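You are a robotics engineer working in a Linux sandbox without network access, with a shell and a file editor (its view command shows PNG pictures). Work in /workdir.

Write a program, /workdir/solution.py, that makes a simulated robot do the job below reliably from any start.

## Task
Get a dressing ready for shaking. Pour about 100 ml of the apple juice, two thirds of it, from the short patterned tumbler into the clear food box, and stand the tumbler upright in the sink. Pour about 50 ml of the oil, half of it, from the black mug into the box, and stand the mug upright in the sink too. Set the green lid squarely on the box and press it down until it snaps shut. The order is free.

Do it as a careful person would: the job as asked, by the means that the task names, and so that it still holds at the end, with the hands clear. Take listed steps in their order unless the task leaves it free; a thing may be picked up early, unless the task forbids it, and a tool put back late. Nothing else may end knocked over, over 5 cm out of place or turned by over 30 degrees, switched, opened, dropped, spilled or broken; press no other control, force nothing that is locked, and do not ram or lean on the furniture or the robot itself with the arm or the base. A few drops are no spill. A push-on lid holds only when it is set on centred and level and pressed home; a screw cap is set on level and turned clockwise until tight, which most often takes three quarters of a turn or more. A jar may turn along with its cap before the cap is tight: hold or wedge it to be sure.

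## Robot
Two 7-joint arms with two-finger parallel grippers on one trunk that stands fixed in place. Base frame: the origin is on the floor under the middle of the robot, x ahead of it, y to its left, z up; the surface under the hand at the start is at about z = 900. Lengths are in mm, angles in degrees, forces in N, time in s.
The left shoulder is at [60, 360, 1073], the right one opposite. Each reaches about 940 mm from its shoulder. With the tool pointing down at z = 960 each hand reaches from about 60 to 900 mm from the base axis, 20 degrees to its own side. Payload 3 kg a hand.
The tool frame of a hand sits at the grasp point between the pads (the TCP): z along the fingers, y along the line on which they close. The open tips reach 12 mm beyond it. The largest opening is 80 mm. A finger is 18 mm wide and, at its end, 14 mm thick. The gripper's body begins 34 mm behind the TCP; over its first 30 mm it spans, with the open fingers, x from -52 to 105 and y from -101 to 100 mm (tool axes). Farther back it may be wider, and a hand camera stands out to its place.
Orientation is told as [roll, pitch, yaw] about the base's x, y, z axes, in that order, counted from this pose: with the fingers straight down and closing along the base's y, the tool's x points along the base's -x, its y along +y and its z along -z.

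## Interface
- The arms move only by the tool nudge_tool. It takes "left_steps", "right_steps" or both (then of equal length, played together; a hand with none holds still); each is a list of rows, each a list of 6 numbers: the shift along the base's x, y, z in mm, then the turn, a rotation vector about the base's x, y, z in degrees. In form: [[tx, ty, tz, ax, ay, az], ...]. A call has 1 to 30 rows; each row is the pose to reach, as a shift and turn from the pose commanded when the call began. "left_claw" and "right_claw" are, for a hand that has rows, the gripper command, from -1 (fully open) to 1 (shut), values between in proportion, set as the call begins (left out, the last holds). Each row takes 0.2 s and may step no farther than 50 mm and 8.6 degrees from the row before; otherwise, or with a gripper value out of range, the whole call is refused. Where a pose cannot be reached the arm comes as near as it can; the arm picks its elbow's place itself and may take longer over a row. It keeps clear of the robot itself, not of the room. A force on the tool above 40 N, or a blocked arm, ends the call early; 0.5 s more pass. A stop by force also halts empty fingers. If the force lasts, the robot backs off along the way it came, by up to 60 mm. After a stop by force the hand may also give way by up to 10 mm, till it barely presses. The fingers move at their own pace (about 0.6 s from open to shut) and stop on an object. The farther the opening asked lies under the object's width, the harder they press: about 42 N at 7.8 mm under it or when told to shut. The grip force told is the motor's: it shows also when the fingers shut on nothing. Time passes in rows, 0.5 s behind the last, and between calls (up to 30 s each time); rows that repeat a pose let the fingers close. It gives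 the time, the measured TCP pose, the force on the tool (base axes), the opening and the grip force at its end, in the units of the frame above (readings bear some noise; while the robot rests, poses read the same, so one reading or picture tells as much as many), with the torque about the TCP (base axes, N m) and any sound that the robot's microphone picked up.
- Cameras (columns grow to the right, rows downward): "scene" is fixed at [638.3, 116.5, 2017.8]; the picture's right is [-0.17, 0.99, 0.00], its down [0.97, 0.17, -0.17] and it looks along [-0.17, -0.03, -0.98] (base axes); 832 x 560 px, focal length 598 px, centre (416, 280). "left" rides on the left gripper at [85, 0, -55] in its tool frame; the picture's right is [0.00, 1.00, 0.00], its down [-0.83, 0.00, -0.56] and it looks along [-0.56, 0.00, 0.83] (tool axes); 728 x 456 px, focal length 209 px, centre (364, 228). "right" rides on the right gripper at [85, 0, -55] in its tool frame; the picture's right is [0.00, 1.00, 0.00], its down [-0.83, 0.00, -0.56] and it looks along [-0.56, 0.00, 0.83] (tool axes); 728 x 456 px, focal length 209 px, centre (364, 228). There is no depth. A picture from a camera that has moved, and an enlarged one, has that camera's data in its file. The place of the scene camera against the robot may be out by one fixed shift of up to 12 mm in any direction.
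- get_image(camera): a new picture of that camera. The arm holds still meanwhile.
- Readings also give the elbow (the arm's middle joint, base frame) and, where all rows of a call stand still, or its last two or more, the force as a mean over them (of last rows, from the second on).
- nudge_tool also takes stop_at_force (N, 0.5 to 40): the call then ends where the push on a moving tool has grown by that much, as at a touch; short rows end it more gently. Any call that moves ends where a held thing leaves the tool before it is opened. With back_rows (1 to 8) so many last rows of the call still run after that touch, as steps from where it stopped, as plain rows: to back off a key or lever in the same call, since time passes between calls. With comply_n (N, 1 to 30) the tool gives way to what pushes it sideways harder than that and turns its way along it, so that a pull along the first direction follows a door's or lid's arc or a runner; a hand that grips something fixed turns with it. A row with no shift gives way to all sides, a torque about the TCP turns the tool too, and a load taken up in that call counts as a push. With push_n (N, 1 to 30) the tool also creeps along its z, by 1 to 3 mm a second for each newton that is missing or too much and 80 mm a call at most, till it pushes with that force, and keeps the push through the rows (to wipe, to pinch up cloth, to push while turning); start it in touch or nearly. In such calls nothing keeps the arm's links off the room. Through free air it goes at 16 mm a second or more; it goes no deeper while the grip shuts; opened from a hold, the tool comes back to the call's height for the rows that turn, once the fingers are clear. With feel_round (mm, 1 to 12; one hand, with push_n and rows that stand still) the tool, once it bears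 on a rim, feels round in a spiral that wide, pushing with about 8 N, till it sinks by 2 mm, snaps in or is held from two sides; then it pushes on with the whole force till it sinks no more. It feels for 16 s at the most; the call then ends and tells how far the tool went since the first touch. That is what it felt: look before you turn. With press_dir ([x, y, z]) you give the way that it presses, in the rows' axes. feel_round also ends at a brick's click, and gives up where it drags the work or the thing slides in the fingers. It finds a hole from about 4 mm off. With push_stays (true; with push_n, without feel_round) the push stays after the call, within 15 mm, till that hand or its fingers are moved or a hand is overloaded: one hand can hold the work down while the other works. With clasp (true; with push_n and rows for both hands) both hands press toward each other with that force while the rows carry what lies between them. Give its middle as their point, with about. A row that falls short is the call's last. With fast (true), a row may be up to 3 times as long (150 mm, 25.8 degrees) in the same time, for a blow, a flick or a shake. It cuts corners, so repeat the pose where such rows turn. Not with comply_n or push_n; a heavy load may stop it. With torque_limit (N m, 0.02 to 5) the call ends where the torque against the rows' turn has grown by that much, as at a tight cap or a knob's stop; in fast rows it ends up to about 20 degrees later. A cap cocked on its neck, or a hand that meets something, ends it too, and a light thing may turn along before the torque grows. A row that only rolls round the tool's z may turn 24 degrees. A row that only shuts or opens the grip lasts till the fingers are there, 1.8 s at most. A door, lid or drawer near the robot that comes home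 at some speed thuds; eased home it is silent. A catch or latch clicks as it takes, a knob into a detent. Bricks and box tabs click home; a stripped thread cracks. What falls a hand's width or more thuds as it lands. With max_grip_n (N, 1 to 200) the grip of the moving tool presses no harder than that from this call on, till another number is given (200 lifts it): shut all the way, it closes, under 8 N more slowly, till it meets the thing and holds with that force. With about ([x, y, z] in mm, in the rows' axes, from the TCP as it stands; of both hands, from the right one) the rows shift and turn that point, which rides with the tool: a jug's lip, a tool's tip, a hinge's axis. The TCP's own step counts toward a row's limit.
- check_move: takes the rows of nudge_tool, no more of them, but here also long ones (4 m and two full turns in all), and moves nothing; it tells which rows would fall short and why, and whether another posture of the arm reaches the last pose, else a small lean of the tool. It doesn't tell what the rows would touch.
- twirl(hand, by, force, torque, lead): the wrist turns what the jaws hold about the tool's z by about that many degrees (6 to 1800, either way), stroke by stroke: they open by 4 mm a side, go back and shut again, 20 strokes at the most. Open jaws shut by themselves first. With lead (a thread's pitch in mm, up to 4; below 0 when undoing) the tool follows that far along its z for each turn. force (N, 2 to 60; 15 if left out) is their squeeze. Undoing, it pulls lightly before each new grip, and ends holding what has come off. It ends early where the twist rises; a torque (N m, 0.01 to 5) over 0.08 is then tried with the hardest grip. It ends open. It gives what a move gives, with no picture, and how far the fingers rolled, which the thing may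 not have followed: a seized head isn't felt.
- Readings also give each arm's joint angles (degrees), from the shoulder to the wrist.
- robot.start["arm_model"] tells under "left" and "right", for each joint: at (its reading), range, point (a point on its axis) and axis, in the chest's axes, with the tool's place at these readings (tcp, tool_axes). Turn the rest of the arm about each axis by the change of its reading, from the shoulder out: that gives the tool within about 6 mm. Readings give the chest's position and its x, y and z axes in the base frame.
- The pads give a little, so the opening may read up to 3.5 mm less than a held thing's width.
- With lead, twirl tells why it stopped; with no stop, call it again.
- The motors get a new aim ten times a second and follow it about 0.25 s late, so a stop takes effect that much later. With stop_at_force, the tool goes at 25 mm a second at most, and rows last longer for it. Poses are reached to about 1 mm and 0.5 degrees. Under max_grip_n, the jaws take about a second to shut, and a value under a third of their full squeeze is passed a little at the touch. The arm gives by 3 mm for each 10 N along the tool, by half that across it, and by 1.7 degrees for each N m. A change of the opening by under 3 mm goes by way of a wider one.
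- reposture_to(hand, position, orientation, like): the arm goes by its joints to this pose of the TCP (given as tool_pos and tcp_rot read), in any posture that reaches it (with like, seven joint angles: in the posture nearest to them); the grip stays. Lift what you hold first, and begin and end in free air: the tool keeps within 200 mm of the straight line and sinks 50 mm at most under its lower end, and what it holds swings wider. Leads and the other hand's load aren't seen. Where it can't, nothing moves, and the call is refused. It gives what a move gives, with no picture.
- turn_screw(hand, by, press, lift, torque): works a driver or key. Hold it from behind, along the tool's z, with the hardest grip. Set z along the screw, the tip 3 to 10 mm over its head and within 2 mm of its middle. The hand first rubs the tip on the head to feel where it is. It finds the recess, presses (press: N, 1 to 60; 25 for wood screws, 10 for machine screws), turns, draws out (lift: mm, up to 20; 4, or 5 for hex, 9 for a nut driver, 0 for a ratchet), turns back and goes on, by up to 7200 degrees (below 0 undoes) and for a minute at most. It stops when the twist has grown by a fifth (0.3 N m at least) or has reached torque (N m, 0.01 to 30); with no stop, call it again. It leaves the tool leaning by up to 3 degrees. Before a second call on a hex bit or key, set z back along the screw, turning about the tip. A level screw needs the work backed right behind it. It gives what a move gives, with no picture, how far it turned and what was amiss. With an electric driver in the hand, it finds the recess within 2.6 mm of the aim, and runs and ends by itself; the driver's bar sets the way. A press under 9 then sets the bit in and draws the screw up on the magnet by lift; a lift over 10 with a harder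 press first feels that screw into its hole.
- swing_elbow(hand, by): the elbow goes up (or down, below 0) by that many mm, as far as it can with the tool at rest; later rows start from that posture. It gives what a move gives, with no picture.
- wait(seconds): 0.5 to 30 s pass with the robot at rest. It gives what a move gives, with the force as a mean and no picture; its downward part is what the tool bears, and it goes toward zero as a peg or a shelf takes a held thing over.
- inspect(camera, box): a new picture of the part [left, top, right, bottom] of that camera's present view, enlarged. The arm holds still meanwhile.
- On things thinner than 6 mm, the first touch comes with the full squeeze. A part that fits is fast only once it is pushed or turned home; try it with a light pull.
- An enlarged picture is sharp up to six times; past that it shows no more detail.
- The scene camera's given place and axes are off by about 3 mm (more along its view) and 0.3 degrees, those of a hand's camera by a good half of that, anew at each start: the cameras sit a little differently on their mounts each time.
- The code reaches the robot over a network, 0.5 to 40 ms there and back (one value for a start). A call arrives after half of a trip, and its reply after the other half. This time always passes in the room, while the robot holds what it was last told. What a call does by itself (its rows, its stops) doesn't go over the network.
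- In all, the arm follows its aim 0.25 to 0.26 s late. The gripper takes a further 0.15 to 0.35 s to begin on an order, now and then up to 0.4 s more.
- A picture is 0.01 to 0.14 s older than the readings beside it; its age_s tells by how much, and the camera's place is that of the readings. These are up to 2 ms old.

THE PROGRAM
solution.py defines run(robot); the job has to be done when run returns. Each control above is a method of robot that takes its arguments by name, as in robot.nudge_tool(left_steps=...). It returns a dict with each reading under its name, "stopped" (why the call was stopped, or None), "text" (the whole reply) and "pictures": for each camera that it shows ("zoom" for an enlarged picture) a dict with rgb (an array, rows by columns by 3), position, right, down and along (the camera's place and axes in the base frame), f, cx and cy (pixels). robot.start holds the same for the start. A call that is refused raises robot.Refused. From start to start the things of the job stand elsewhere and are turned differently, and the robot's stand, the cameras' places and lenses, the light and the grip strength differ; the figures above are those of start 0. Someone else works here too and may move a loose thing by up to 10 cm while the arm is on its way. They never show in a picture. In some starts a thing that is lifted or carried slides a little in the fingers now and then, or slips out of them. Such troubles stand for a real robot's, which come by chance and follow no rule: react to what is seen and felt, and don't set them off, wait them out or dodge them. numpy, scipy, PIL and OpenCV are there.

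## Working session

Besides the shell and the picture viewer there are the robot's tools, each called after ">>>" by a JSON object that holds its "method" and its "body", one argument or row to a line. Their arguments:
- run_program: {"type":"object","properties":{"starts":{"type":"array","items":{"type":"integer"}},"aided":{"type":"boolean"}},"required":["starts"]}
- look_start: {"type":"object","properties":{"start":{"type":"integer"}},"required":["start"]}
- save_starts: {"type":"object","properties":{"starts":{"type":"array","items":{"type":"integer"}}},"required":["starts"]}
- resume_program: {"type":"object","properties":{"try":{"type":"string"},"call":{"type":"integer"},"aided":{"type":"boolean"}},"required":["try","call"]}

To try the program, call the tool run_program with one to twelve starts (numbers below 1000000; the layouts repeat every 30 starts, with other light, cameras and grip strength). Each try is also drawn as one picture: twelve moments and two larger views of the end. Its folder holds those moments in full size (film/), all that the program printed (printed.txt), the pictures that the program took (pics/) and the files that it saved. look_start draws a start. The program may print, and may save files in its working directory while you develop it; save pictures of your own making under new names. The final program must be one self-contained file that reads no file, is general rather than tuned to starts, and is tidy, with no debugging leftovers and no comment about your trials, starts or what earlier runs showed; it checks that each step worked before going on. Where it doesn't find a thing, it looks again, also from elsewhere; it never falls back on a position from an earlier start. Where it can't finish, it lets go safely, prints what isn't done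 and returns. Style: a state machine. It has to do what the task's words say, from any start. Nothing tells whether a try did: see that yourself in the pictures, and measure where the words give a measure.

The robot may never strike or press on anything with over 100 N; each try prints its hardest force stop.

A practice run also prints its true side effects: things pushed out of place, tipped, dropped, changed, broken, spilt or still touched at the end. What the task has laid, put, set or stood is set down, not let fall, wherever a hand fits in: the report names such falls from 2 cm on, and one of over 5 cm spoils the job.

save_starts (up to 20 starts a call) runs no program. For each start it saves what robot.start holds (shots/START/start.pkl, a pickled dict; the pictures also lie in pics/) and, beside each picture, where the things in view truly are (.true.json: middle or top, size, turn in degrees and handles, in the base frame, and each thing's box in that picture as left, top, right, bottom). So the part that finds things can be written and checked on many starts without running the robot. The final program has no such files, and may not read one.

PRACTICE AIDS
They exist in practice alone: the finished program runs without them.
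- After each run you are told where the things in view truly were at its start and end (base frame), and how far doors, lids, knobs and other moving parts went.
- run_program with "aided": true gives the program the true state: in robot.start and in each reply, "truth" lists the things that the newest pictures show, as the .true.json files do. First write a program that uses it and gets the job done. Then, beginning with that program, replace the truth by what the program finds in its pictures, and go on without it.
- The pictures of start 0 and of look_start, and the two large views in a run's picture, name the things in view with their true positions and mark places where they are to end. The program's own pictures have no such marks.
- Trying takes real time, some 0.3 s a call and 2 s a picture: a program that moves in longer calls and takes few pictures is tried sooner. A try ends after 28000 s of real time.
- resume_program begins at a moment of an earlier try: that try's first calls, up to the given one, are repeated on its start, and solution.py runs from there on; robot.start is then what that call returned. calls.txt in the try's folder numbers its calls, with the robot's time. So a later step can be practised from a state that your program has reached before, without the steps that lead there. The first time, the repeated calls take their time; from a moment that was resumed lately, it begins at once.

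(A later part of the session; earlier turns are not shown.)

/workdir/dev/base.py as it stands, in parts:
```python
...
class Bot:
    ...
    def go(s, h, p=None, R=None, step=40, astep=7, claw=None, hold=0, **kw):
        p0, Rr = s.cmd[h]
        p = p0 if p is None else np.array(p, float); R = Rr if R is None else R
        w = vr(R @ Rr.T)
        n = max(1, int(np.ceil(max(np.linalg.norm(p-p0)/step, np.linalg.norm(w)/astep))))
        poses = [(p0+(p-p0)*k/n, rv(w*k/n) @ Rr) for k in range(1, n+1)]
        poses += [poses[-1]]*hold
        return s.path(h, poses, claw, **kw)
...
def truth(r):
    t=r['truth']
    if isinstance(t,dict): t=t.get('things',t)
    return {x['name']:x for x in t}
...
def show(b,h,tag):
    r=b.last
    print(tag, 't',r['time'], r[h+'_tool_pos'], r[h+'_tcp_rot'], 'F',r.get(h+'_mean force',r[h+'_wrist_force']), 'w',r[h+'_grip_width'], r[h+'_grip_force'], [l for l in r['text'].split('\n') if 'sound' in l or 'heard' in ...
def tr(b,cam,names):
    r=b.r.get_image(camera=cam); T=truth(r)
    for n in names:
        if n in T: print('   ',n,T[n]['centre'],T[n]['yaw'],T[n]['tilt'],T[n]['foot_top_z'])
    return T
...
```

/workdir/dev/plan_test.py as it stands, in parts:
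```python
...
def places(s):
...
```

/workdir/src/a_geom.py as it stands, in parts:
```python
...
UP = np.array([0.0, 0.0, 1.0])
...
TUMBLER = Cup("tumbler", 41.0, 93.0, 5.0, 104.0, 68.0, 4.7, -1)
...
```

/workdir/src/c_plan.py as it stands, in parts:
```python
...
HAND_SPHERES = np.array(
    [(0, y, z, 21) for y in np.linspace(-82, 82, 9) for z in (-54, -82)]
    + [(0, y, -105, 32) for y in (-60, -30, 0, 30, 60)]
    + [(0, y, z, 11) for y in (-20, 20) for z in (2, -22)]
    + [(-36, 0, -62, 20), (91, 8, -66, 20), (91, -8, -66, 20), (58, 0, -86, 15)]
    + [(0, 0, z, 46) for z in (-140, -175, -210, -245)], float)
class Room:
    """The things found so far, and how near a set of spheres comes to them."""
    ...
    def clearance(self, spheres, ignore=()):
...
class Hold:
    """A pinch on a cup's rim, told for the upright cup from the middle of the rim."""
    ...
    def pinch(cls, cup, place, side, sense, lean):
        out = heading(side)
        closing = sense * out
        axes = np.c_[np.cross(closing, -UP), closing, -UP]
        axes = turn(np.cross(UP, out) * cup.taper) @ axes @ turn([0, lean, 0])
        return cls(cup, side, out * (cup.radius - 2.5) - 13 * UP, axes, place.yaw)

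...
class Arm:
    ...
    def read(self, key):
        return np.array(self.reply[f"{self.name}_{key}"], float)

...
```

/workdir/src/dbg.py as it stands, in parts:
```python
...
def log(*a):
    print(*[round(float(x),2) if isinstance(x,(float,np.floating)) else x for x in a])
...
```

>>> {"method": "run_program", "body": {
  "starts": [4,5,6,7],
  "aided": true
}}

```text
start 4: the program ran to its end; ended at 275 s after 64 calls; force stops 0; side effects: spilled 30 ml or g; cut glass was dropped, not set down; something was spilt; picture: runs/015_start4/film.png
truly, at the start (base frame, mm): patterned tumbler middle [652.0, 109.0, 946.0], turned -78.0 degrees; food box middle [287.0, -76.0, 930.0], turned 80.0 degrees; sink bowl top [621.0, 458.0, 750.0], turned -90.0 degrees; mug middle [371.0, 403.0, 941.0], turned -7.0 degrees; beer bottle middle [576.0, 174.0, 1004.0], turned -90.0 degrees; dish drainer middle [698.0, -127.0, 950.0], turned -90.0 degrees; mixer tap spout middle [829.0, 578.0, 1170.0], turned to 24.0 degrees (shut 0.0, open 60.0); dish brush middle [489.0, 125.0, 922.0], turned -24.0 degrees; table fork middle [449.0, 212.0, 907.0], turned -17.0 degrees; tall glass middle [710.0, 175.0, 964.0], turned -82.0 degrees; lid middle [390.0, -271.0, 913.0], turned -90.0 degrees; soap pump middle [868.0, 227.0, 1056.0], slid to -0.0 (shut 0.0, open 11.0)
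truly, at the end (base frame, mm): patterned tumbler middle [737.0, 83.0, 946.0], turned -75.0 degrees; food box middle [287.0, -76.0, 930.0], turned 80.0 degrees; sink bowl top [621.0, 458.0, 750.0], turned -90.0 degrees; mug middle [371.0, 403.0, 941.0], turned -7.0 degrees; tall glass middle [711.0, 175.0, 964.0], turned -79.0 degrees; beer bottle middle [576.0, 174.0, 1004.0], turned -90.0 degrees; tall glass middle [810.0, 178.0, 964.0], turned -65.0 degrees; dish brush middle [489.0, 127.0, 922.0], turned -24.0 degrees; pressure sprayer bottle middle [891.0, 89.0, 993.0], turned -90.0 degrees; soap dispenser middle [872.0, 231.0, 965.0], turned -86.0 degrees; dish drainer middle [698.0, -127.0, 950.0], turned -90.0 degrees; relief valve middle [628.0, -513.0, 960.0], slid to -0.0 (shut 0.0, open 8.0); sprayer plunger middle [615.0, -529.0, 928.0], slid to 0.0 (shut 0.0, open 85.0); table fork middle [449.0, 212.0, 907.0], turned -17.0 degrees; funnel middle [605.0, -665.0, 962.0], turned -90.0 degrees; sprayer pump head middle [639.0, -422.0, 945.0], turned -5.0 degrees
truly, parts that move: mixer tap spout turns from 0 (shut) to 60 (open) degrees: 24 at the start, 24 to 24 on the way, 24 at the end; soap pump slides from 0 (shut) to 11 (open) mm: -0 at the start, -0 to -0 on the way, -0 at the end; relief valve slides from 0 (shut) to 8 (open) mm: -0 at the start, -0 to -0 on the way, -0 at the end; sprayer plunger slides from 0 (shut) to 85 (open) mm: 0 at the start, 0 to 0 on the way, 0 at the end; thumb lever turns from 0 (shut) to 14 (open) degrees: -0 at the start, -0 to -0 on the way, -0 at the end

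start 5: the program ran to its end; ended at 774 s after 181 calls; force stops 0; side effects: none; picture: runs/015_start5/film.png
truly, at the start (base frame, mm): patterned tumbler middle [752.0, 109.0, 946.0], turned -78.0 degrees; food box middle [505.0, -72.0, 930.0], turned -150.0 degrees; sink bowl top [721.0, 458.0, 750.0], turned -90.0 degrees; mug middle [464.0, 457.0, 941.0], turned -150.0 degrees; beer bottle middle [676.0, 174.0, 1004.0], turned -90.0 degrees; table fork middle [549.0, 212.0, 907.0], turned -17.0 degrees; dish brush middle [589.0, 125.0, 922.0], turned -24.0 degrees; lid middle [490.0, -271.0, 913.0], turned -90.0 degrees; tall glass middle [810.0, 175.0, 964.0], turned -82.0 degrees
truly, at the end (base frame, mm): patterned tumbler middle [647.0, 396.0, 796.0], turned -17.0 degrees; food box middle [505.0, -72.0, 930.0], turned -150.0 degrees; sink bowl top [721.0, 458.0, 750.0], turned -90.0 degrees; mug middle [633.0, 534.0, 791.0], turned 145.0 degrees; mixer tap spout middle [929.0, 578.0, 1170.0], turned to 24.0 degrees (shut 0.0, open 60.0); sink plug middle [465.0, 680.0, 913.0], turned -90.0 degrees; sponge middle [835.0, 785.0, 916.0]; tap lever middle [1000.0, 550.0, 969.0], turned to 0.0 degrees (shut 0.0, open 40.0); spoon middle [475.0, 850.0, 909.0], turned -78.0 degrees; beer bottle middle [676.0, 174.0, 1004.0], turned -90.0 degrees; chequered chopping board middle [1027.0, 391.0, 1072.0], turned -90.0 degrees; lid middle [490.0, -271.0, 913.0], turned -90.0 degrees; table fork middle [549.0, 212.0, 907.0], turned -17.0 degrees; washing-up liquid middle [960.0, 805.0, 993.0], turned -75.0 degrees; relief valve middle [728.0, -513.0, 960.0], slid to -0.0 (shut 0.0, open 8.0); sprayer plunger middle [715.0, -529.0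, 928.0], slid to 0.0 (shut 0.0, open 85.0)
truly, parts that move: relief valve slides from 0 (shut) to 8 (open) mm: -0 at the start, -0 to -0 on the way, -0 at the end; sprayer plunger slides from 0 (shut) to 85 (open) mm: 0 at the start, 0 to 0 on the way, 0 at the end; soap pump slides from 0 (shut) to 11 (open) mm: -0 at the start, -0 to -0 on the way, -0 at the end; tap lever turns from 0 (shut) to 40 (open) degrees: 0 at the start, 0 to 0 on the way, 0 at the end; mixer tap spout turns from 0 (shut) to 60 (open) degrees: 24 at the start, 24 to 24 on the way, 24 at the end

start 6: the program ran to its end; ended at 773 s after 181 calls; force stops 0; side effects: none; picture: runs/015_start6/film.png
truly, at the start (base frame, mm): patterned tumbler middle [752.0, 9.0, 946.0], turned -78.0 degrees; food box middle [480.0, -150.0, 930.0], turned -90.0 degrees; sink bowl top [721.0, 358.0, 750.0], turned -90.0 degrees; mug middle [394.0, 289.0, 941.0], turned -45.0 degrees; lid middle [490.0, -371.0, 913.0], turned -90.0 degrees; beer bottle middle [676.0, 74.0, 1004.0], turned -90.0 degrees; dish brush middle [589.0, 25.0, 922.0], turned -24.0 degrees; dish drainer middle [798.0, -227.0, 950.0], turned -90.0 degrees; table fork middle [549.0, 112.0, 907.0], turned -17.0 degrees
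truly, at the end (base frame, mm): patterned tumbler middle [673.0, 251.0, 796.0], turned -156.0 degrees; food box middle [480.0, -150.0, 930.0], turned -90.0 degrees; sink bowl top [721.0, 358.0, 750.0], turned -90.0 degrees; mug middle [669.0, 446.0, 791.0], turned -102.0 degrees; mixer tap spout middle [929.0, 478.0, 1170.0], turned to 24.0 degrees (shut 0.0, open 60.0); sink plug middle [465.0, 580.0, 913.0], turned -90.0 degrees; tap lever middle [1000.0, 450.0, 969.0], turned to 0.0 degrees (shut 0.0, open 40.0); sponge middle [835.0, 685.0, 916.0]; lid middle [490.0, -371.0, 913.0], turned -90.0 degrees; chequered chopping board middle [1027.0, 291.0, 1072.0], turned -90.0 degrees; beer bottle middle [676.0, 74.0, 1004.0], turned -90.0 degrees; table fork middle [549.0, 112.0, 907.0], turned -17.0 degrees; tall glass middle [810.0, 75.0, 964.0], turned -82.0 degrees; washing-up liquid middle [960.0, 705.0, 993.0], turned -75.0 degrees; potato scrap middle [809.0, 219.0, 752.0], turned -90.0 degrees; spoon middle [475.0, 750.0, 909.0], turned -78.0 degrees
truly, parts that move: soap pump slides from 0 (shut) to 11 (open) mm: -0 at the start, -0 to -0 on the way, -0 at the end; relief valve slides from 0 (shut) to 8 (open) mm: -0 at the start, -0 to -0 on the way, -0 at the end; sprayer plunger slides from 0 (shut) to 85 (open) mm: 0 at the start, 0 to 0 on the way, 0 at the end; tap lever turns from 0 (shut) to 40 (open) degrees: 0 at the start, 0 to 0 on the way, 0 at the end; mixer tap spout turns from 0 (shut) to 60 (open) degrees: 24 at the start, 24 to 24 on the way, 24 at the end

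start 7: the program ran to its end; ended at 771 s after 180 calls; force stops 0; side effects: none; picture: runs/015_start7/film.png
truly, at the start (base frame, mm): patterned tumbler middle [702.0, 109.0, 946.0], turned -78.0 degrees; food box middle [394.0, -63.0, 930.0], turned 0.0 degrees; sink bowl top [671.0, 458.0, 750.0], turned -90.0 degrees; mug middle [424.0, 554.0, 941.0], turned 63.0 degrees; beer bottle middle [626.0, 174.0, 1004.0], turned -90.0 degrees; lid middle [440.0, -271.0, 913.0], turned -90.0 degrees; table fork middle [499.0, 212.0, 907.0], turned -17.0 degrees; dish brush middle [539.0, 125.0, 922.0], turned -24.0 degrees; dish drainer middle [748.0, -127.0, 950.0], turned -90.0 degrees
truly, at the end (base frame, mm): patterned tumbler middle [628.0, 354.0, 796.0], turned -147.0 degrees; food box middle [394.0, -63.0, 930.0], turned 0.0 degrees; sink bowl top [671.0, 458.0, 750.0], turned -90.0 degrees; mug middle [612.0, 529.0, 791.0], turned 25.0 degrees; mixer tap spout middle [879.0, 578.0, 1170.0], turned to 24.0 degrees (shut 0.0, open 60.0); sink plug middle [415.0, 680.0, 913.0], turned -90.0 degrees; beer bottle middle [626.0, 174.0, 1004.0], turned -90.0 degrees; tap lever middle [950.0, 550.0, 969.0], turned to 0.0 degrees (shut 0.0, open 40.0); table fork middle [499.0, 212.0, 907.0], turned -17.0 degrees; sponge middle [785.0, 785.0, 916.0]; relief valve middle [678.0, -513.0, 960.0], slid to -0.0 (shut 0.0, open 8.0); chequered chopping board middle [977.0, 391.0, 1072.0], turned -90.0 degrees; sprayer plunger middle [665.0, -529.0, 928.0], slid to 0.0 (shut 0.0, open 85.0); tall glass middle [760.0, 175.0, 964.0], turned -82.0 degrees; funnel middle [655.0, -665.0, 962.0], turned -90.0 degrees; lid middle [440.0, -271.0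, 913.0], turned -90.0 degrees
truly, parts that move: relief valve slides from 0 (shut) to 8 (open) mm: -0 at the start, -0 to -0 on the way, -0 at the end; soap pump slides from 0 (shut) to 11 (open) mm: -0 at the start, -0 to -0 on the way, -0 at the end; sprayer plunger slides from 0 (shut) to 85 (open) mm: 0 at the start, 0 to 0 on the way, 0 at the end; thumb lever turns from 0 (shut) to 14 (open) degrees: -0 at the start, -0 to -0 on the way, -0 at the end; mixer tap spout turns from 0 (shut) to 60 (open) degrees: 24 at the start, 24 to 24 on the way, 24 at the end; tap lever turns from 0 (shut) to 40 (open) degrees: 0 at the start, 0 to 0 on the way, 0 at the end
```

```bash
cd /workdir; for s in 4 5 6 7; do echo == $s; grep -vE "^(set|pinch| +(mug|tumbler)_(hover|near|low|left))" runs/015_start$s/log.txt | cut -c1-220; done; tail -22 runs/015_start4/calls.txt | cut -c1-200
```

```text
== 4
empty [ -5.1  -3.1  -8.2   3.1   1.   -0.  -11.2  -6.1  -2.  -13.3  -1.  -12.2] -4.84 5.2
empty [ -0.   -6.1  -5.1   7.1   4.1   9.2  -6.1  -7.1 -10.2   6.1  -1.   -0. ] -0.76 6.05
empty [-5.1  3.1  3.1 -8.2 -0.   4.1 -0.  -0.   1.  -5.1 -0.   6.1] -0.08 4.0
touch False
width 4.5
     tumbler_up tumbler [652. 109. 972.] -78.0 2
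full [475, 492, 481, 482, 477, 493, 492, 492]
pour 260.0 25 -0.75 [ 21.4  38.1 100.1  36.9  35.   37.8] [20.8 27.  49.7 50.7 45.9 25.2] [ 500.6   35.4 1160.   -65.2    6.6   20. ]
  NOTE t 274.8 [] stopped in row 1 (left hand): the held thing left the tool; the comman [ 690.3  103.3 1119.3]
TROUBLE the left hand stopped on its way: stopped in row 1 (left hand): the held thing left the tool; the commanded pose is now the measured one
== 5
empty [ -6.1   3.1 -11.2  -2.   -0.   -8.2  -4.1   5.1  -3.1   1.    7.1   4.1] -1.19 5.38
empty [ 12.2 -12.2  -5.1  -4.1  -7.1  -7.1   1.    2.    2.   -7.1   5.1   7.1] -1.1 6.87
empty [ -2.  -14.3  -4.1   2.    7.1   4.1  -6.1 -11.2  -4.1  -1.   -7.1 -15.3] -4.33 6.69
touch False
width 3.9
     tumbler_up tumbler [753. 109. 970.] -77.0 0
full [477, 474, 492, 483, 481, 507, 487, 490]
pour 30.0 -25 -0.63 [21.4 44.5 74.  36.7 34.8 37.4] [27.5 30.3 31.4 31.8 34.6 32.1] [ 612.5  -19.4 1160.  -196.9    6.3    9.5]
     tumbler_ready tumbler [ 480.  -88. 1036.] -109.0 25
     tumbler_ready tumbler [ 480.  -88. 1036.] -109.0 25
ready z [493.4 496.4 494.4 499.5 489.3 492.4 485.2 485.2 483.2 477.1 480.1 481.1] mean [  0.3  -0.6 488.1] sd [4.4 6.4 7.1]
     tumbler_pour tumbler [ 480.  -88. 1029.] -87.0 66
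true tilt 68.0 66
after z [395.5 391.4 389.4 392.5 399.6 384.3 389.4 388.4 392.5 388.4] mean [ -0.7   1.6 391.1] sd [10.9  9.2  4.2]
  moved tumbler_pour bottle [ 676.  174. 1004.] -> [ 677.  176. 1004.] -90.0 tilt 1
     tumbler_pour tumbler [ 497.  -77. 1049.] -51.0 97
true tilt 100 97
after z [334.4 332.3 324.2 322.1 332.3 330.3 334.4 331.3 329.3 342.5] mean [  0.7  -2.7 331.3] sd [5.2 5.1 5.6]
  moved tumbler_low bottle [ 677.  176. 1004.] -> [ 676.  174. 1004.] -90.0 tilt 0
  NOTE t 488.9 [] stopped in row 9 (left hand): the force on the tool changed by as much [679.5 374.  831.8]
floor True [ 679.5  374.   831.8 -120.6   -5.    14.9] [ 679.3  373.8  830.  -120.7   -5.1   15. ]
touch False
width 4.3
     mug_up mug [463. 458. 966.] -154.0 0
full [381, 386, 364, 382, 377, 384, 390, 384]
pour -150.0 25 -0.25 [151.  132.8  57.2  37.   35.1  35.6] [40.6 30.9 24.5 38.8 41.9 33.6] [ 401.9  219.5 1115.   -37.5   11.3    5.3]
     mug_ready mug [ 521.  -43. 1036.] 111.0 26
     mug_ready mug [ 521.  -43. 1036.] 111.0 26
ready z [382.3 383.3 382.3 380.2 388.4 380.2 379.2 383.3 377.2 380.2 379.2 373.1] mean [  1.    0.7 380.7] sd [7.6 7.6 3.7]
     mug_pour mug [ 520.  -44. 1037.] 116.0 69
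true tilt 69.0 69
after z [346.6 360.9 345.6 355.8 347.6 349.6 341.5 361.9 332.3 338.4] mean [  1.6   2.1 348. ] sd [10.5  8.9  9.5]
     mug_pour mug [ 504.  -54. 1050.] 121.0 97
true tilt 100 97
after z [287.5 283.4 290.5 295.6 292.6 288.5 289.5 300.7 292.6 286.4] mean [ -1.6  -2.1 290.7] sd [6.7 7.8 4.9]
  NOTE t 768.4 [] stopped in row 9 (left hand): the force on the tool changed by as much [674.9 548.2 820.8]
floor True [674.9 548.2 820.8 -49.9   0.    0.1] [674.7 547.1 819.  -50.    0.    0. ]
== 6
empty [-14.3  -5.1  -2.    6.1   3.1  -6.1  -9.2  -3.1  -3.1   2.    5.1 -11.2] -3.14 6.18
empty [ 1.  -8.2 -5.1 -0.  -9.2  5.1  1.  11.2 -1.   7.1 -4.1 15.3] 1.1 7.18
empty [  9.2   2.    1.    9.2   1.   -4.1  23.4  14.3   9.2   7.1  10.2 -18.3] 5.35 9.9
touch False
width 5.6
     tumbler_up tumbler [752.  10. 972.] -77.0 1
full [488, 491, 492, 488, 478, 485, 489, 485]
pour 90.0 25 -0.88 [18.6 24.8 21.8 36.8 35.  37.6] [22.3 25.2 44.7 46.7 48.5 54.5] [ 479.3  -88.7 1100.9  -65.6   -6.3    9.5]
     tumbler_ready tumbler [ 479. -178. 1035.] 3.0 23
     tumbler_ready tumbler [ 479. -178. 1035.] 3.0 23
ready z [480.1 486.2 500.5 475.  491.3 475.  479.1 487.3 491.3 481.1 483.2 488.3] mean [  1.3   0.  484.9] sd [7.7 6.5 7.5]
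     tumbler_pour tumbler [ 478. -178. 1029.] 2.0 66
true tilt 68.0 66
after z [394.5 397.6 386.3 402.7 393.5 392.5 381.2 401.6 392.5 398.6] mean [ -0.7   1.8 394.1] sd [8.3 7.9 6.6]
     tumbler_pour tumbler [ 479. -160. 1049.] -1.0 97
true tilt 100 97
after z [331.3 325.2 322.1 325.2 334.4 334.4 350.7 332.3 328.2 323.1] mean [  0.8   1.6 330.7] sd [8.  5.9 8.3]
  NOTE t 485.2 [] stopped in row 10 (left hand): the force on the tool changed by as muc [673.9 291.6 830.2]
floor True [ 673.9  291.6  830.2 -184.4    5.2   15. ] [ 674.4  291.4  830.  -184.3    5.1   15. ]
touch False
width 5.5
     mug_up mug [396. 290. 967.] -43.0 1
full [387, 372, 372, 381, 367, 385, 376, 377]
pour 90.0 -25 -0.21 [151.  128.5  57.7  37.5  35.8  36.5] [28.7 29.5 25.7 37.7 39.3 26. ] [ 457.4   56.5 1115.    62.5  -11.3    5.3]
     mug_ready mug [ 473. -190. 1042.] -121.0 26
     mug_ready mug [ 473. -190. 1042.] -121.0 26
ready z [379.2 373.1 393.5 379.2 387.4 379.2 384.3 381.2 382.3 387.4 377.2 380.2] mean [  3.5   1.9 382. ] sd [7.3 7.  5.4]
     mug_pour mug [ 474. -181. 1048.] -146.0 69
true tilt 69.0 69
after z [332.3 338.4 342.5 341.5 342.5 343.5 344.5 354.7 338.4 336.4] mean [  3.3  -0.8 341.5] sd [5.5 7.3 6. ]
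     mug_pour mug [ 471. -157. 1062.] 166.0 97
true tilt 100 97
after z [292.6 283.4 295.6 296.6 302.8 280.3 286.4 299.7 298.7 305.8] mean [  1.6   0.5 294.2] sd [5.9 6.8 8.4]
  NOTE t 767.9 [] stopped in row 9 (left hand): the force on the tool changed by as much [696.4 434.1 820.1]
floor True [696.4 434.1 820.1  40.   -0.1   0. ] [695.1 434.3 819.   40.    0.    0. ]
== 7
empty [ -9.2  16.3  -2.    2.   -0.   -4.1 -10.2  -3.1   3.1   3.1  -4.1 -13.3] -1.78 7.42
empty [  3.1  -3.1 -10.2  12.2  -5.1  -5.1   3.1  -3.1  -5.1  -9.2   1.  -16.3] -3.14 7.08
empty [-11.2  -5.1 -14.3   9.2   5.1  12.2  -9.2   6.1  -0.   -1.   -0.   -1. ] -0.76 7.81
touch False
width 5.8
     tumbler_up tumbler [701. 110. 971.] -78.0 1
full [484, 496, 506, 473, 491, 488, 478, 495]
pour 0.0 25 -0.42 [ 25.6  52.9 140.   36.8  35.   37.6] [36.9 38.1 44.5 46.2 50.9 39.4] [ 506.3   36.1 1215.  -110.6   -6.3    9.5]
     tumbler_ready tumbler [ 362.  -62. 1032.] -95.0 24
     tumbler_ready tumbler [ 362.  -62. 1032.] -95.0 24
ready z [493.4 467.9 481.1 492.4 483.2 493.4 466.9 489.3 493.4 486.2 497.5 491.3] mean [ -0.5  -0.3 486.3] sd [ 8.8  4.  10. ]
     tumbler_pour tumbler [ 361.  -60. 1025.] -94.0 64
true tilt 68.0 64
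after z [399.6 401.6 401.6 405.7 399.6 397.6 403.7 400.6 390.4 402.7] mean [ -0.6   2.3 400.3] sd [8.6 6.5 4.2]
     tumbler_pour tumbler [ 379.  -59. 1049.] -94.0 95
true tilt 100 95
after z [328.2 321.1 328.2 339.4 338.4 331.3 321.1 337.4 330.3 346.6] mean [ -0.3  -0.7 332.2] sd [6.3 8.6 8.2]
  NOTE t 487.1 [] stopped in row 7 (left hand): the force on the tool changed by as much [611.3 390.9 838.8]
floor True [ 611.3  390.9  838.8 -164.3    5.2   14.9] [ 611.   390.2  830.  -164.3    5.1   15. ]
touch False
width 6.0
     mug_up mug [424. 553. 965.] 64.0 1
full [381, 375, 369, 385, 380, 388, 385, 373]
pour 180.0 -25 -0.22 [151.  133.   57.5  37.3  35.6  36.3] [39.9 25.2 25.7 23.8 24.9 24.3] [ 446.   248.5 1115.   -73.5   11.3   -5.3]
     mug_ready mug [ 423.  -47. 1036.] 82.0 25
     mug_ready mug [ 423.  -47. 1036.] 82.0 25
ready z [376.1 388.4 379.2 371.  385.3 382.3 377.2 392.5 387.4 388.4 374.1 382.3] mean [  0.3   1.5 382. ] sd [6.9 8.9 6.6]
     mug_pour mug [ 420.  -46. 1035.] 87.0 69
true tilt 69.0 69
after z [347.6 333.3 344.5 338.4 340.5 351.7 354.7 344.5 338.4 357.8] mean [  0.4  -0.4 345.2] sd [7.9 7.8 7.8]
     mug_pour mug [ 402.  -46. 1049.] 91.0 97
true tilt 100 97
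after z [293.6 306.8 297.7 292.6 281.3 294.6 292.6 292.6 303.8 306.8] mean [ -0.8  -0.3 296.2] sd [4.7 6.  7.9]
  NOTE t 766.1 [] stopped in row 9 (left hand): the force on the tool changed by as much [627.7 502.2 820.4]
floor True [ 627.7  502.2  820.4 -122.    -0.1    0. ] [ 627.8  503.1  819.  -122.     0.     0. ]
43 196.6 s wait
44 202.1 s wait
45 207.6 s wait
46 213.1 s wait
47 219.3 s nudge_tool
48 219.3 s get_image
49 221.4 s nudge_tool
50 221.4 s get_image
51 224.5 s nudge_tool
52 226.4 s nudge_tool
53 227.8 s nudge_tool
54 227.8 s get_image
55 233.3 s wait
56 238.8 s wait
57 244.3 s wait
58 249.8 s wait
59 255.3 s wait
60 260.8 s wait
61 266.3 s wait
62 271.8 s wait
63 273.8 s nudge_tool
64 274.8 s nudge_tool
```

View /workdir/runs/015_start4/film.png

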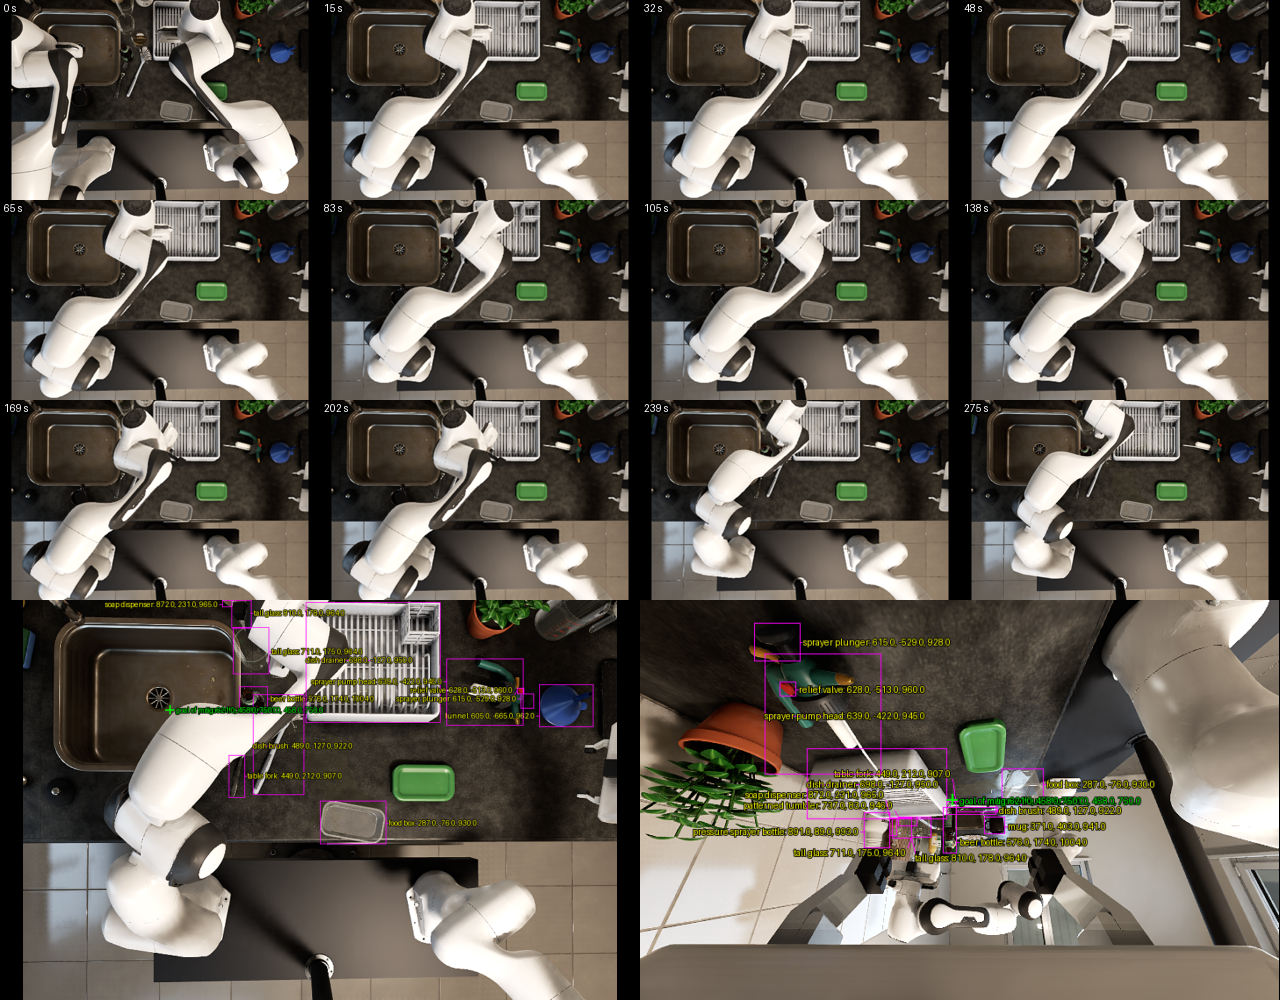

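```bash
cd /workdir; cat dev/base.py > solution.py; cat >> solution.py <<'EOF'
def run(robot):
    b=Bot(robot); show(b,'left','start'); print(b.last['left_torque']); tr(b,'left',['patterned tumbler'])
    for k in range(8):
        b.go('left',b.cmd['left'][0]+[0,0,15],step=8); show(b,'left','up'); print(b.last['left_torque']); tr(b,'left',['patterned tumbler'])
        if b.last['stopped']: break
    for k in range(3):
        b.last=robot.wait(seconds=1); show(b,'left','wait'); tr(b,'left',['patterned tumbler'])
EOF
```

```text
(no output)
```

>>> {"method": "resume_program", "body": {
  "try": "015_start4",
  "call": 62,
  "aided": true
}}

```text
start 4: the program ran to its end; ended at 284 s after 23 calls; force stops 0; side effects: spilled 19 ml or g; something was spilt; picture: runs/016_start4/film.png
truly, at the start (base frame, mm): patterned tumbler middle [652.0, 109.0, 946.0], turned -78.0 degrees; food box middle [287.0, -76.0, 930.0], turned 80.0 degrees; sink bowl top [621.0, 458.0, 750.0], turned -90.0 degrees; mug middle [371.0, 403.0, 941.0], turned -7.0 degrees; beer bottle middle [576.0, 174.0, 1004.0], turned -90.0 degrees; dish drainer middle [698.0, -127.0, 950.0], turned -90.0 degrees; mixer tap spout middle [829.0, 578.0, 1170.0], turned to 24.0 degrees (shut 0.0, open 60.0); dish brush middle [489.0, 125.0, 922.0], turned -24.0 degrees; table fork middle [449.0, 212.0, 907.0], turned -17.0 degrees; tall glass middle [710.0, 175.0, 964.0], turned -82.0 degrees; lid middle [390.0, -271.0, 913.0], turned -90.0 degrees; soap pump middle [868.0, 227.0, 1056.0], slid to -0.0 (shut 0.0, open 11.0)
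truly, at the end (base frame, mm): patterned tumbler middle [721.0, 88.0, 946.0], turned -70.0 degrees; food box middle [287.0, -76.0, 930.0], turned 80.0 degrees; sink bowl top [621.0, 458.0, 750.0], turned -90.0 degrees; mug middle [371.0, 403.0, 941.0], turned -7.0 degrees; tall glass middle [714.0, 175.0, 964.0], turned -66.0 degrees; beer bottle middle [576.0, 174.0, 1004.0], turned -90.0 degrees; tall glass middle [810.0, 178.0, 964.0], turned -65.0 degrees; soap pump middle [868.0, 227.0, 1056.0], slid to -0.0 (shut 0.0, open 11.0); pump collar middle [872.0, 231.0, 973.0], turned -86.0 degrees; dish brush middle [489.0, 127.0, 922.0], turned -24.0 degrees; pressure sprayer bottle middle [891.0, 89.0, 993.0], turned -90.0 degrees; soap dispenser middle [872.0, 231.0, 965.0], turned -86.0 degrees; dish drainer middle [698.0, -127.0, 950.0], turned -90.0 degrees; relief valve middle [628.0, -513.0, 960.0], slid to -0.0 (shut 0.0, open 8.0); sprayer plunger middle [615.0, -529.0, 928.0], slid to 0.0 (shut 0.0, open 85.0); table fork middle [449.0, 212.0, 907.0], turned -17.0 degrees
truly, parts that move: mixer tap spout turns from 0 (shut) to 60 (open) degrees: 24 at the start, 24 to 24 on the way, 24 at the end; soap pump slides from 0 (shut) to 11 (open) mm: -0 at the start, -0 to -0 on the way, -0 at the end; relief valve slides from 0 (shut) to 8 (open) mm: -0 at the start, -0 to -0 on the way, -0 at the end; sprayer plunger slides from 0 (shut) to 85 (open) mm: 0 at the start, 0 to 0 on the way, 0 at the end; thumb lever turns from 0 (shut) to 14 (open) degrees: -0 at the start, -0 to -0 on the way, -0 at the end
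start t 271.8 [690.4, 102.9, 1004.8] [-5.1, 14.9, -98.8] F [-0.01, 0.09, -4.79] w 4.6 36.8 []
[-0.05, -0.21, -0.02]
    patterned tumbler [651.0, 109.0, 972.0] -78.0 2 [924.0, 1021.0]
up t 272.9 [690.0, 103.6, 1019.4] [-5.2, 14.9, -98.8] F [0.0, -0.3, -5.5] w 4.6 37.1 []
[-0.04, -0.17, -0.03]
    patterned tumbler [651.0, 109.0, 987.0] -78.0 2 [939.0, 1035.0]
up t 273.8 [690.9, 103.4, 1034.6] [-5.2, 14.9, -98.8] F [0.9, 0.7, -4.4] w 4.6 37.2 []
[-0.03, -0.18, 0.01]
    patterned tumbler [652.0, 109.0, 1002.0] -78.0 2 [954.0, 1050.0]
up t 274.8 [690.8, 103.8, 1049.9] [-5.2, 14.9, -98.8] F [-0.1, 0.8, -5.5] w 4.6 37.3 []
[-0.03, -0.16, -0.03]
    patterned tumbler [652.0, 110.0, 1017.0] -78.0 2 [969.0, 1066.0]
up t 275.7 [690.4, 103.4, 1064.9] [-5.2, 14.9, -98.8] F [0.7, 0.0, -5.0] w 4.6 37.1 []
[-0.03, -0.16, -0.02]
    patterned tumbler [651.0, 109.0, 1032.0] -78.0 2 [984.0, 1081.0]
up t 276.6 [690.5, 104.0, 1079.3] [-5.1, 14.9, -98.8] F [-0.1, 0.1, -5.2] w 4.6 36.9 []
[0.01, -0.19, 0.0]
    patterned tumbler [651.0, 110.0, 1047.0] -78.0 2 [999.0, 1095.0]
up t 277.5 [690.3, 104.1, 1094.6] [-5.2, 14.9, -98.8] F [0.0, -1.1, -5.4] w 4.6 36.5 []
[0.0, -0.22, 0.0]
    patterned tumbler [651.0, 110.0, 1062.0] -78.0 2 [1014.0, 1110.0]
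NOTE ['heard: thud']
up t 278.5 [689.9, 104.3, 1110.0] [-5.1, 14.8, -98.8] F [0.8, 0.2, 0.0] w 0.0 29.0 ['heard: thud']
[0.0, 0.01, 0.0]
    patterned tumbler [726.0, 94.0, 952.0] -72.0 12 [898.0, 1007.0]
STOP stopped in row 2 (left hand): the held thing left the tool; the commanded pose is now the 
up t 279.5 [689.7, 104.0, 1118.8] [-5.2, 14.8, -98.8] F [0.2, 0.2, 0.7] w 0.0 28.5 []
[-0.02, -0.02, 0.0]
    patterned tumbler [721.0, 88.0, 946.0] -70.0 0 [900.0, 993.0]
wait t 281.0 [689.9, 103.9, 1118.7] [-5.2, 14.8, -98.8] F [-0.07, 0.02, -0.03] w 0.0 29.3 []
    patterned tumbler [721.0, 88.0, 946.0] -70.0 0 [900.0, 993.0]
wait t 282.5 [689.9, 103.9, 1118.7] [-5.2, 14.8, -98.8] F [-0.17, 0.08, -0.2] w 0.0 28.8 []
    patterned tumbler [721.0, 88.0, 946.0] -70.0 0 [900.0, 993.0]
wait t 284.1 [689.9, 103.9, 1118.7] [-5.2, 14.8, -98.8] F [-0.05, -0.19, -0.09] w 0.0 28.9 []
    patterned tumbler [721.0, 88.0, 946.0] -70.0 0 [900.0, 993.0]
```

```bash
cd /workdir; cat dev/base.py > solution.py; cat >> solution.py <<'EOF'
def run(robot):
    b=Bot(robot); show(b,'left','start')
    def st(tag):
        r=b.last; T=truth(robot.get_image(camera='left')); t=T['patterned tumbler']
        print(tag,r['time'],r['left_tool_pos'],'w',r['left_grip_width'],r['left_grip_force'],'rel',np.round(np.array(t['centre'])-r['left_tool_pos'],1),t['yaw'],t['tilt'],r['left_torque'])
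    b.go('left',b.cmd['left'][0]+[0,0,-61],step=5,stop_at_force=4); b.go('left',claw=1,hold=4); st('shut')
    for k in range(6):
        b.go('left',b.cmd['left'][0]+[0,0,28],step=10); st('up')
        if b.last['stopped']: return
    for k in range(6):
        b.go('left',b.cmd['left'][0]+[-50,-30,0],step=15); st('side')
        if b.last['stopped']: return
EOF
```

```text
(no output)
```

>>> {"method": "resume_program", "body": {
  "try": "015_start4",
  "call": 50,
  "aided": true
}}

```text
start 4: the program ran to its end; ended at 241 s after 27 calls; force stops 0; side effects: cut glass is still touched; picture: runs/017_start4/film.png
truly, at the start (base frame, mm): patterned tumbler middle [652.0, 109.0, 946.0], turned -78.0 degrees; food box middle [287.0, -76.0, 930.0], turned 80.0 degrees; sink bowl top [621.0, 458.0, 750.0], turned -90.0 degrees; mug middle [371.0, 403.0, 941.0], turned -7.0 degrees; beer bottle middle [576.0, 174.0, 1004.0], turned -90.0 degrees; dish drainer middle [698.0, -127.0, 950.0], turned -90.0 degrees; mixer tap spout middle [829.0, 578.0, 1170.0], turned to 24.0 degrees (shut 0.0, open 60.0); dish brush middle [489.0, 125.0, 922.0], turned -24.0 degrees; table fork middle [449.0, 212.0, 907.0], turned -17.0 degrees; tall glass middle [710.0, 175.0, 964.0], turned -82.0 degrees; lid middle [390.0, -271.0, 913.0], turned -90.0 degrees; soap pump middle [868.0, 227.0, 1056.0], slid to -0.0 (shut 0.0, open 11.0)
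truly, at the end (base frame, mm): patterned tumbler middle [351.0, -70.0, 1102.0], turned -83.0 degrees; food box middle [287.0, -76.0, 930.0], turned 80.0 degrees; sink bowl top [621.0, 458.0, 750.0], turned -90.0 degrees; mug middle [371.0, 403.0, 941.0], turned -7.0 degrees; lid middle [390.0, -271.0, 913.0], turned -90.0 degrees; relief valve middle [628.0, -513.0, 960.0], slid to -0.0 (shut 0.0, open 8.0); dish brush middle [489.0, 128.0, 922.0], turned -24.0 degrees; sprayer plunger middle [615.0, -529.0, 928.0], slid to 0.0 (shut 0.0, open 85.0); funnel middle [605.0, -665.0, 962.0], turned -90.0 degrees; beer bottle middle [576.0, 174.0, 1004.0], turned -90.0 degrees; sprayer pump head middle [639.0, -422.0, 945.0], turned -5.0 degrees; table fork middle [449.0, 212.0, 907.0], turned -17.0 degrees; thumb lever middle [661.0, -530.0, 912.0], turned to -0.0 degrees (shut 0.0, open 14.0); dish drainer middle [698.0, -127.0, 950.0], turned -90.0 degrees; tall glass middle [712.0, 174.0, 964.0], turned -76.0 degrees
truly, parts that move: mixer tap spout turns from 0 (shut) to 60 (open) degrees: 24 at the start, 24 to 24 on the way, 24 at the end; soap pump slides from 0 (shut) to 11 (open) mm: -0 at the start, -0 to -0 on the way, -0 at the end; relief valve slides from 0 (shut) to 8 (open) mm: -0 at the start, -0 to -0 on the way, -0 at the end; sprayer plunger slides from 0 (shut) to 85 (open) mm: 0 at the start, 0 to 0 on the way, 0 at the end; thumb lever turns from 0 (shut) to 14 (open) degrees: -0 at the start, -0 to -0 on the way, -0 at the end
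start t 221.4 [690.9, 104.1, 1030.8] [-5.2, 15.0, -98.7] F [-0.4, -0.4, -0.4] w 23.7 0.1 []
shut 226.4 [690.5, 103.5, 968.7] w 4.5 37.0 rel [-37.5   5.5 -21.7] -78.0 1 [-0.01, -0.23, 0.01]
up 227.6 [690.6, 103.1, 996.4] w 4.5 37.5 rel [-37.6   4.9 -21.4] -78.0 2 [-0.03, -0.15, -0.01]
up 228.7 [689.7, 102.9, 1024.8] w 4.5 37.3 rel [-37.7   5.1 -20.8] -78.0 2 [-0.02, -0.19, 0.0]
up 229.8 [690.6, 103.3, 1053.0] w 4.5 36.9 rel [-37.6   5.7 -21. ] -78.0 2 [-0.01, -0.19, 0.03]
up 231.0 [690.5, 103.9, 1080.3] w 4.1 37.0 rel [-37.5   5.1 -21.3] -78.0 2 [-0.07, -0.2, 0.03]
up 232.1 [690.3, 103.3, 1108.0] w 3.6 36.8 rel [-38.3   5.7 -35. ] -83.0 1 [0.0, -0.17, -0.01]
up 233.2 [690.0, 104.1, 1137.0] w 3.5 36.8 rel [-38.    5.9 -35. ] -83.0 1 [0.0, -0.19, -0.01]
side 234.5 [640.5, 74.3, 1136.1] w 3.5 37.6 rel [-38.5   5.7 -35.1] -83.0 1 [-0.05, -0.16, 0.01]
side 235.9 [589.7, 42.9, 1136.8] w 3.5 36.7 rel [-37.7   6.1 -34.8] -83.0 1 [0.01, -0.16, 0.02]
side 237.2 [540.5, 13.8, 1136.7] w 3.5 37.3 rel [-38.5   5.2 -35.7] -83.0 1 [-0.06, -0.19, 0.01]
side 238.5 [490.4, -16.6, 1136.7] w 3.5 36.9 rel [-38.4   5.6 -35.7] -83.0 1 [-0.01, -0.17, 0.02]
side 239.8 [439.9, -46.6, 1137.0] w 3.5 36.4 rel [-37.9   5.6 -35. ] -83.0 1 [-0.01, -0.22, 0.0]
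side 241.2 [389.7, -75.8, 1136.9] w 3.5 37.7 rel [-38.7   5.8 -34.9] -83.0 1 [-0.03, -0.15, 0.03]
```

```bash
cd /workdir; cat > dev/t.py <<'EOF'
exec(open('/workdir/dev/plan_test.py').read().split("if __name__")[0])
P=places(0); room=Room(); room.places=P
# box-like point model of the hand
def boxpts(x0,x1,y0,y1,z0,z1,st=8):
    g=np.array(np.meshgrid(np.linspace(x0,x1,int((x1-x0)/st)+2),np.linspace(y0,y1,int((y1-y0)/st)+2),np.linspace(z0,z1,int((z1-z0)/st)+2))).reshape(3,-1).T
    return g[(g[:,0]==x0)|(g[:,0]==x1)|(g[:,1]==y0)|(g[:,1]==y1)|(g[:,2]==z0)|(g[:,2]==z1)]
parts={'body':boxpts(-20,20,-101,101,-105,-34),'up':boxpts(-32,32,-80,80,-140,-90),'blk':boxpts(-52,-30,-17,17,-80,-45),'cam':boxpts(75,108,-21,21,-80,-49),'stalk':boxpts(30,80,-12,12,-95,-75),'fing':boxpts(-9,9,-26,26,-34,12)}
for depth in (13,24):
  res=[]
  for lean in (0,5,10,15,20):
    for side in np.arange(0,360,5):
      for sense in (-1,1):
        h=Hold.pinch(TUMBLER,P['tumbler'],side,sense,lean); tcp=np.r_[P['tumbler'].xy,993]+h.tcp+(13-depth)*UP
        c={}
        for n,p in parts.items():
            w=p@h.axes.T+tcp; c[n]=room.clearance(np.c_[w,np.zeros(len(w))],['tumbler'])
        sp=HAND_SPHERES.copy(); sp[:,:3]=sp[:,:3]@h.axes.T+tcp
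        res.append((min(c.values()),lean,side,sense,min(c,key=c.get),room.clearance(sp,['tumbler'])))
  res.sort(reverse=True); print('depth',depth)
  for r in res[:14]: log(*r)
  for lean in (0,5,10): log(*[r for r in res if r[1]==lean][0])
EOF
python dev/t.py
```

```text
depth 13
9.37 15 0 1 blk 11.48
9.22 10 355 1 cam 9.79
9.22 10 350 1 cam 9.79
9.21 10 0 1 body 9.79
8.41 15 355 1 blk 12.53
8.41 15 350 1 blk 11.54
5.89 15 5 1 fing 6.41
5.13 20 5 1 fing 6.24
5.07 0 310 -1 body 5.65
5.07 0 305 -1 body 5.57
4.72 10 345 1 body 9.79
4.36 0 315 -1 blk 5.65
4.32 0 300 1 fing 2.74
4.32 0 300 -1 fing 2.74
5.07 0 310 -1 body 5.65
3.31 5 355 1 cam 2.7
9.22 10 355 1 cam 9.79
depth 24
3.66 15 5 1 cam 5.27
3.66 15 0 1 cam 4.62
2.24 20 5 1 blk 0.97
2.22 20 165 -1 cam 0.96
0.87 0 170 -1 body -0.14
0.03 15 165 -1 cam 3.16
-0.6 10 165 -1 body 1.86
-0.65 20 0 1 blk -1.6
-0.7 15 355 1 blk 2.6
-1.27 20 10 1 body 1.21
-1.55 5 170 -1 cam -1.16
-1.6 15 170 -1 cam -4.3
-1.78 10 355 1 cam -1.21
-1.78 10 350 1 cam -1.21
0.87 0 170 -1 body -0.14
-1.55 5 170 -1 cam -1.16
-0.6 10 165 -1 body 1.86
```

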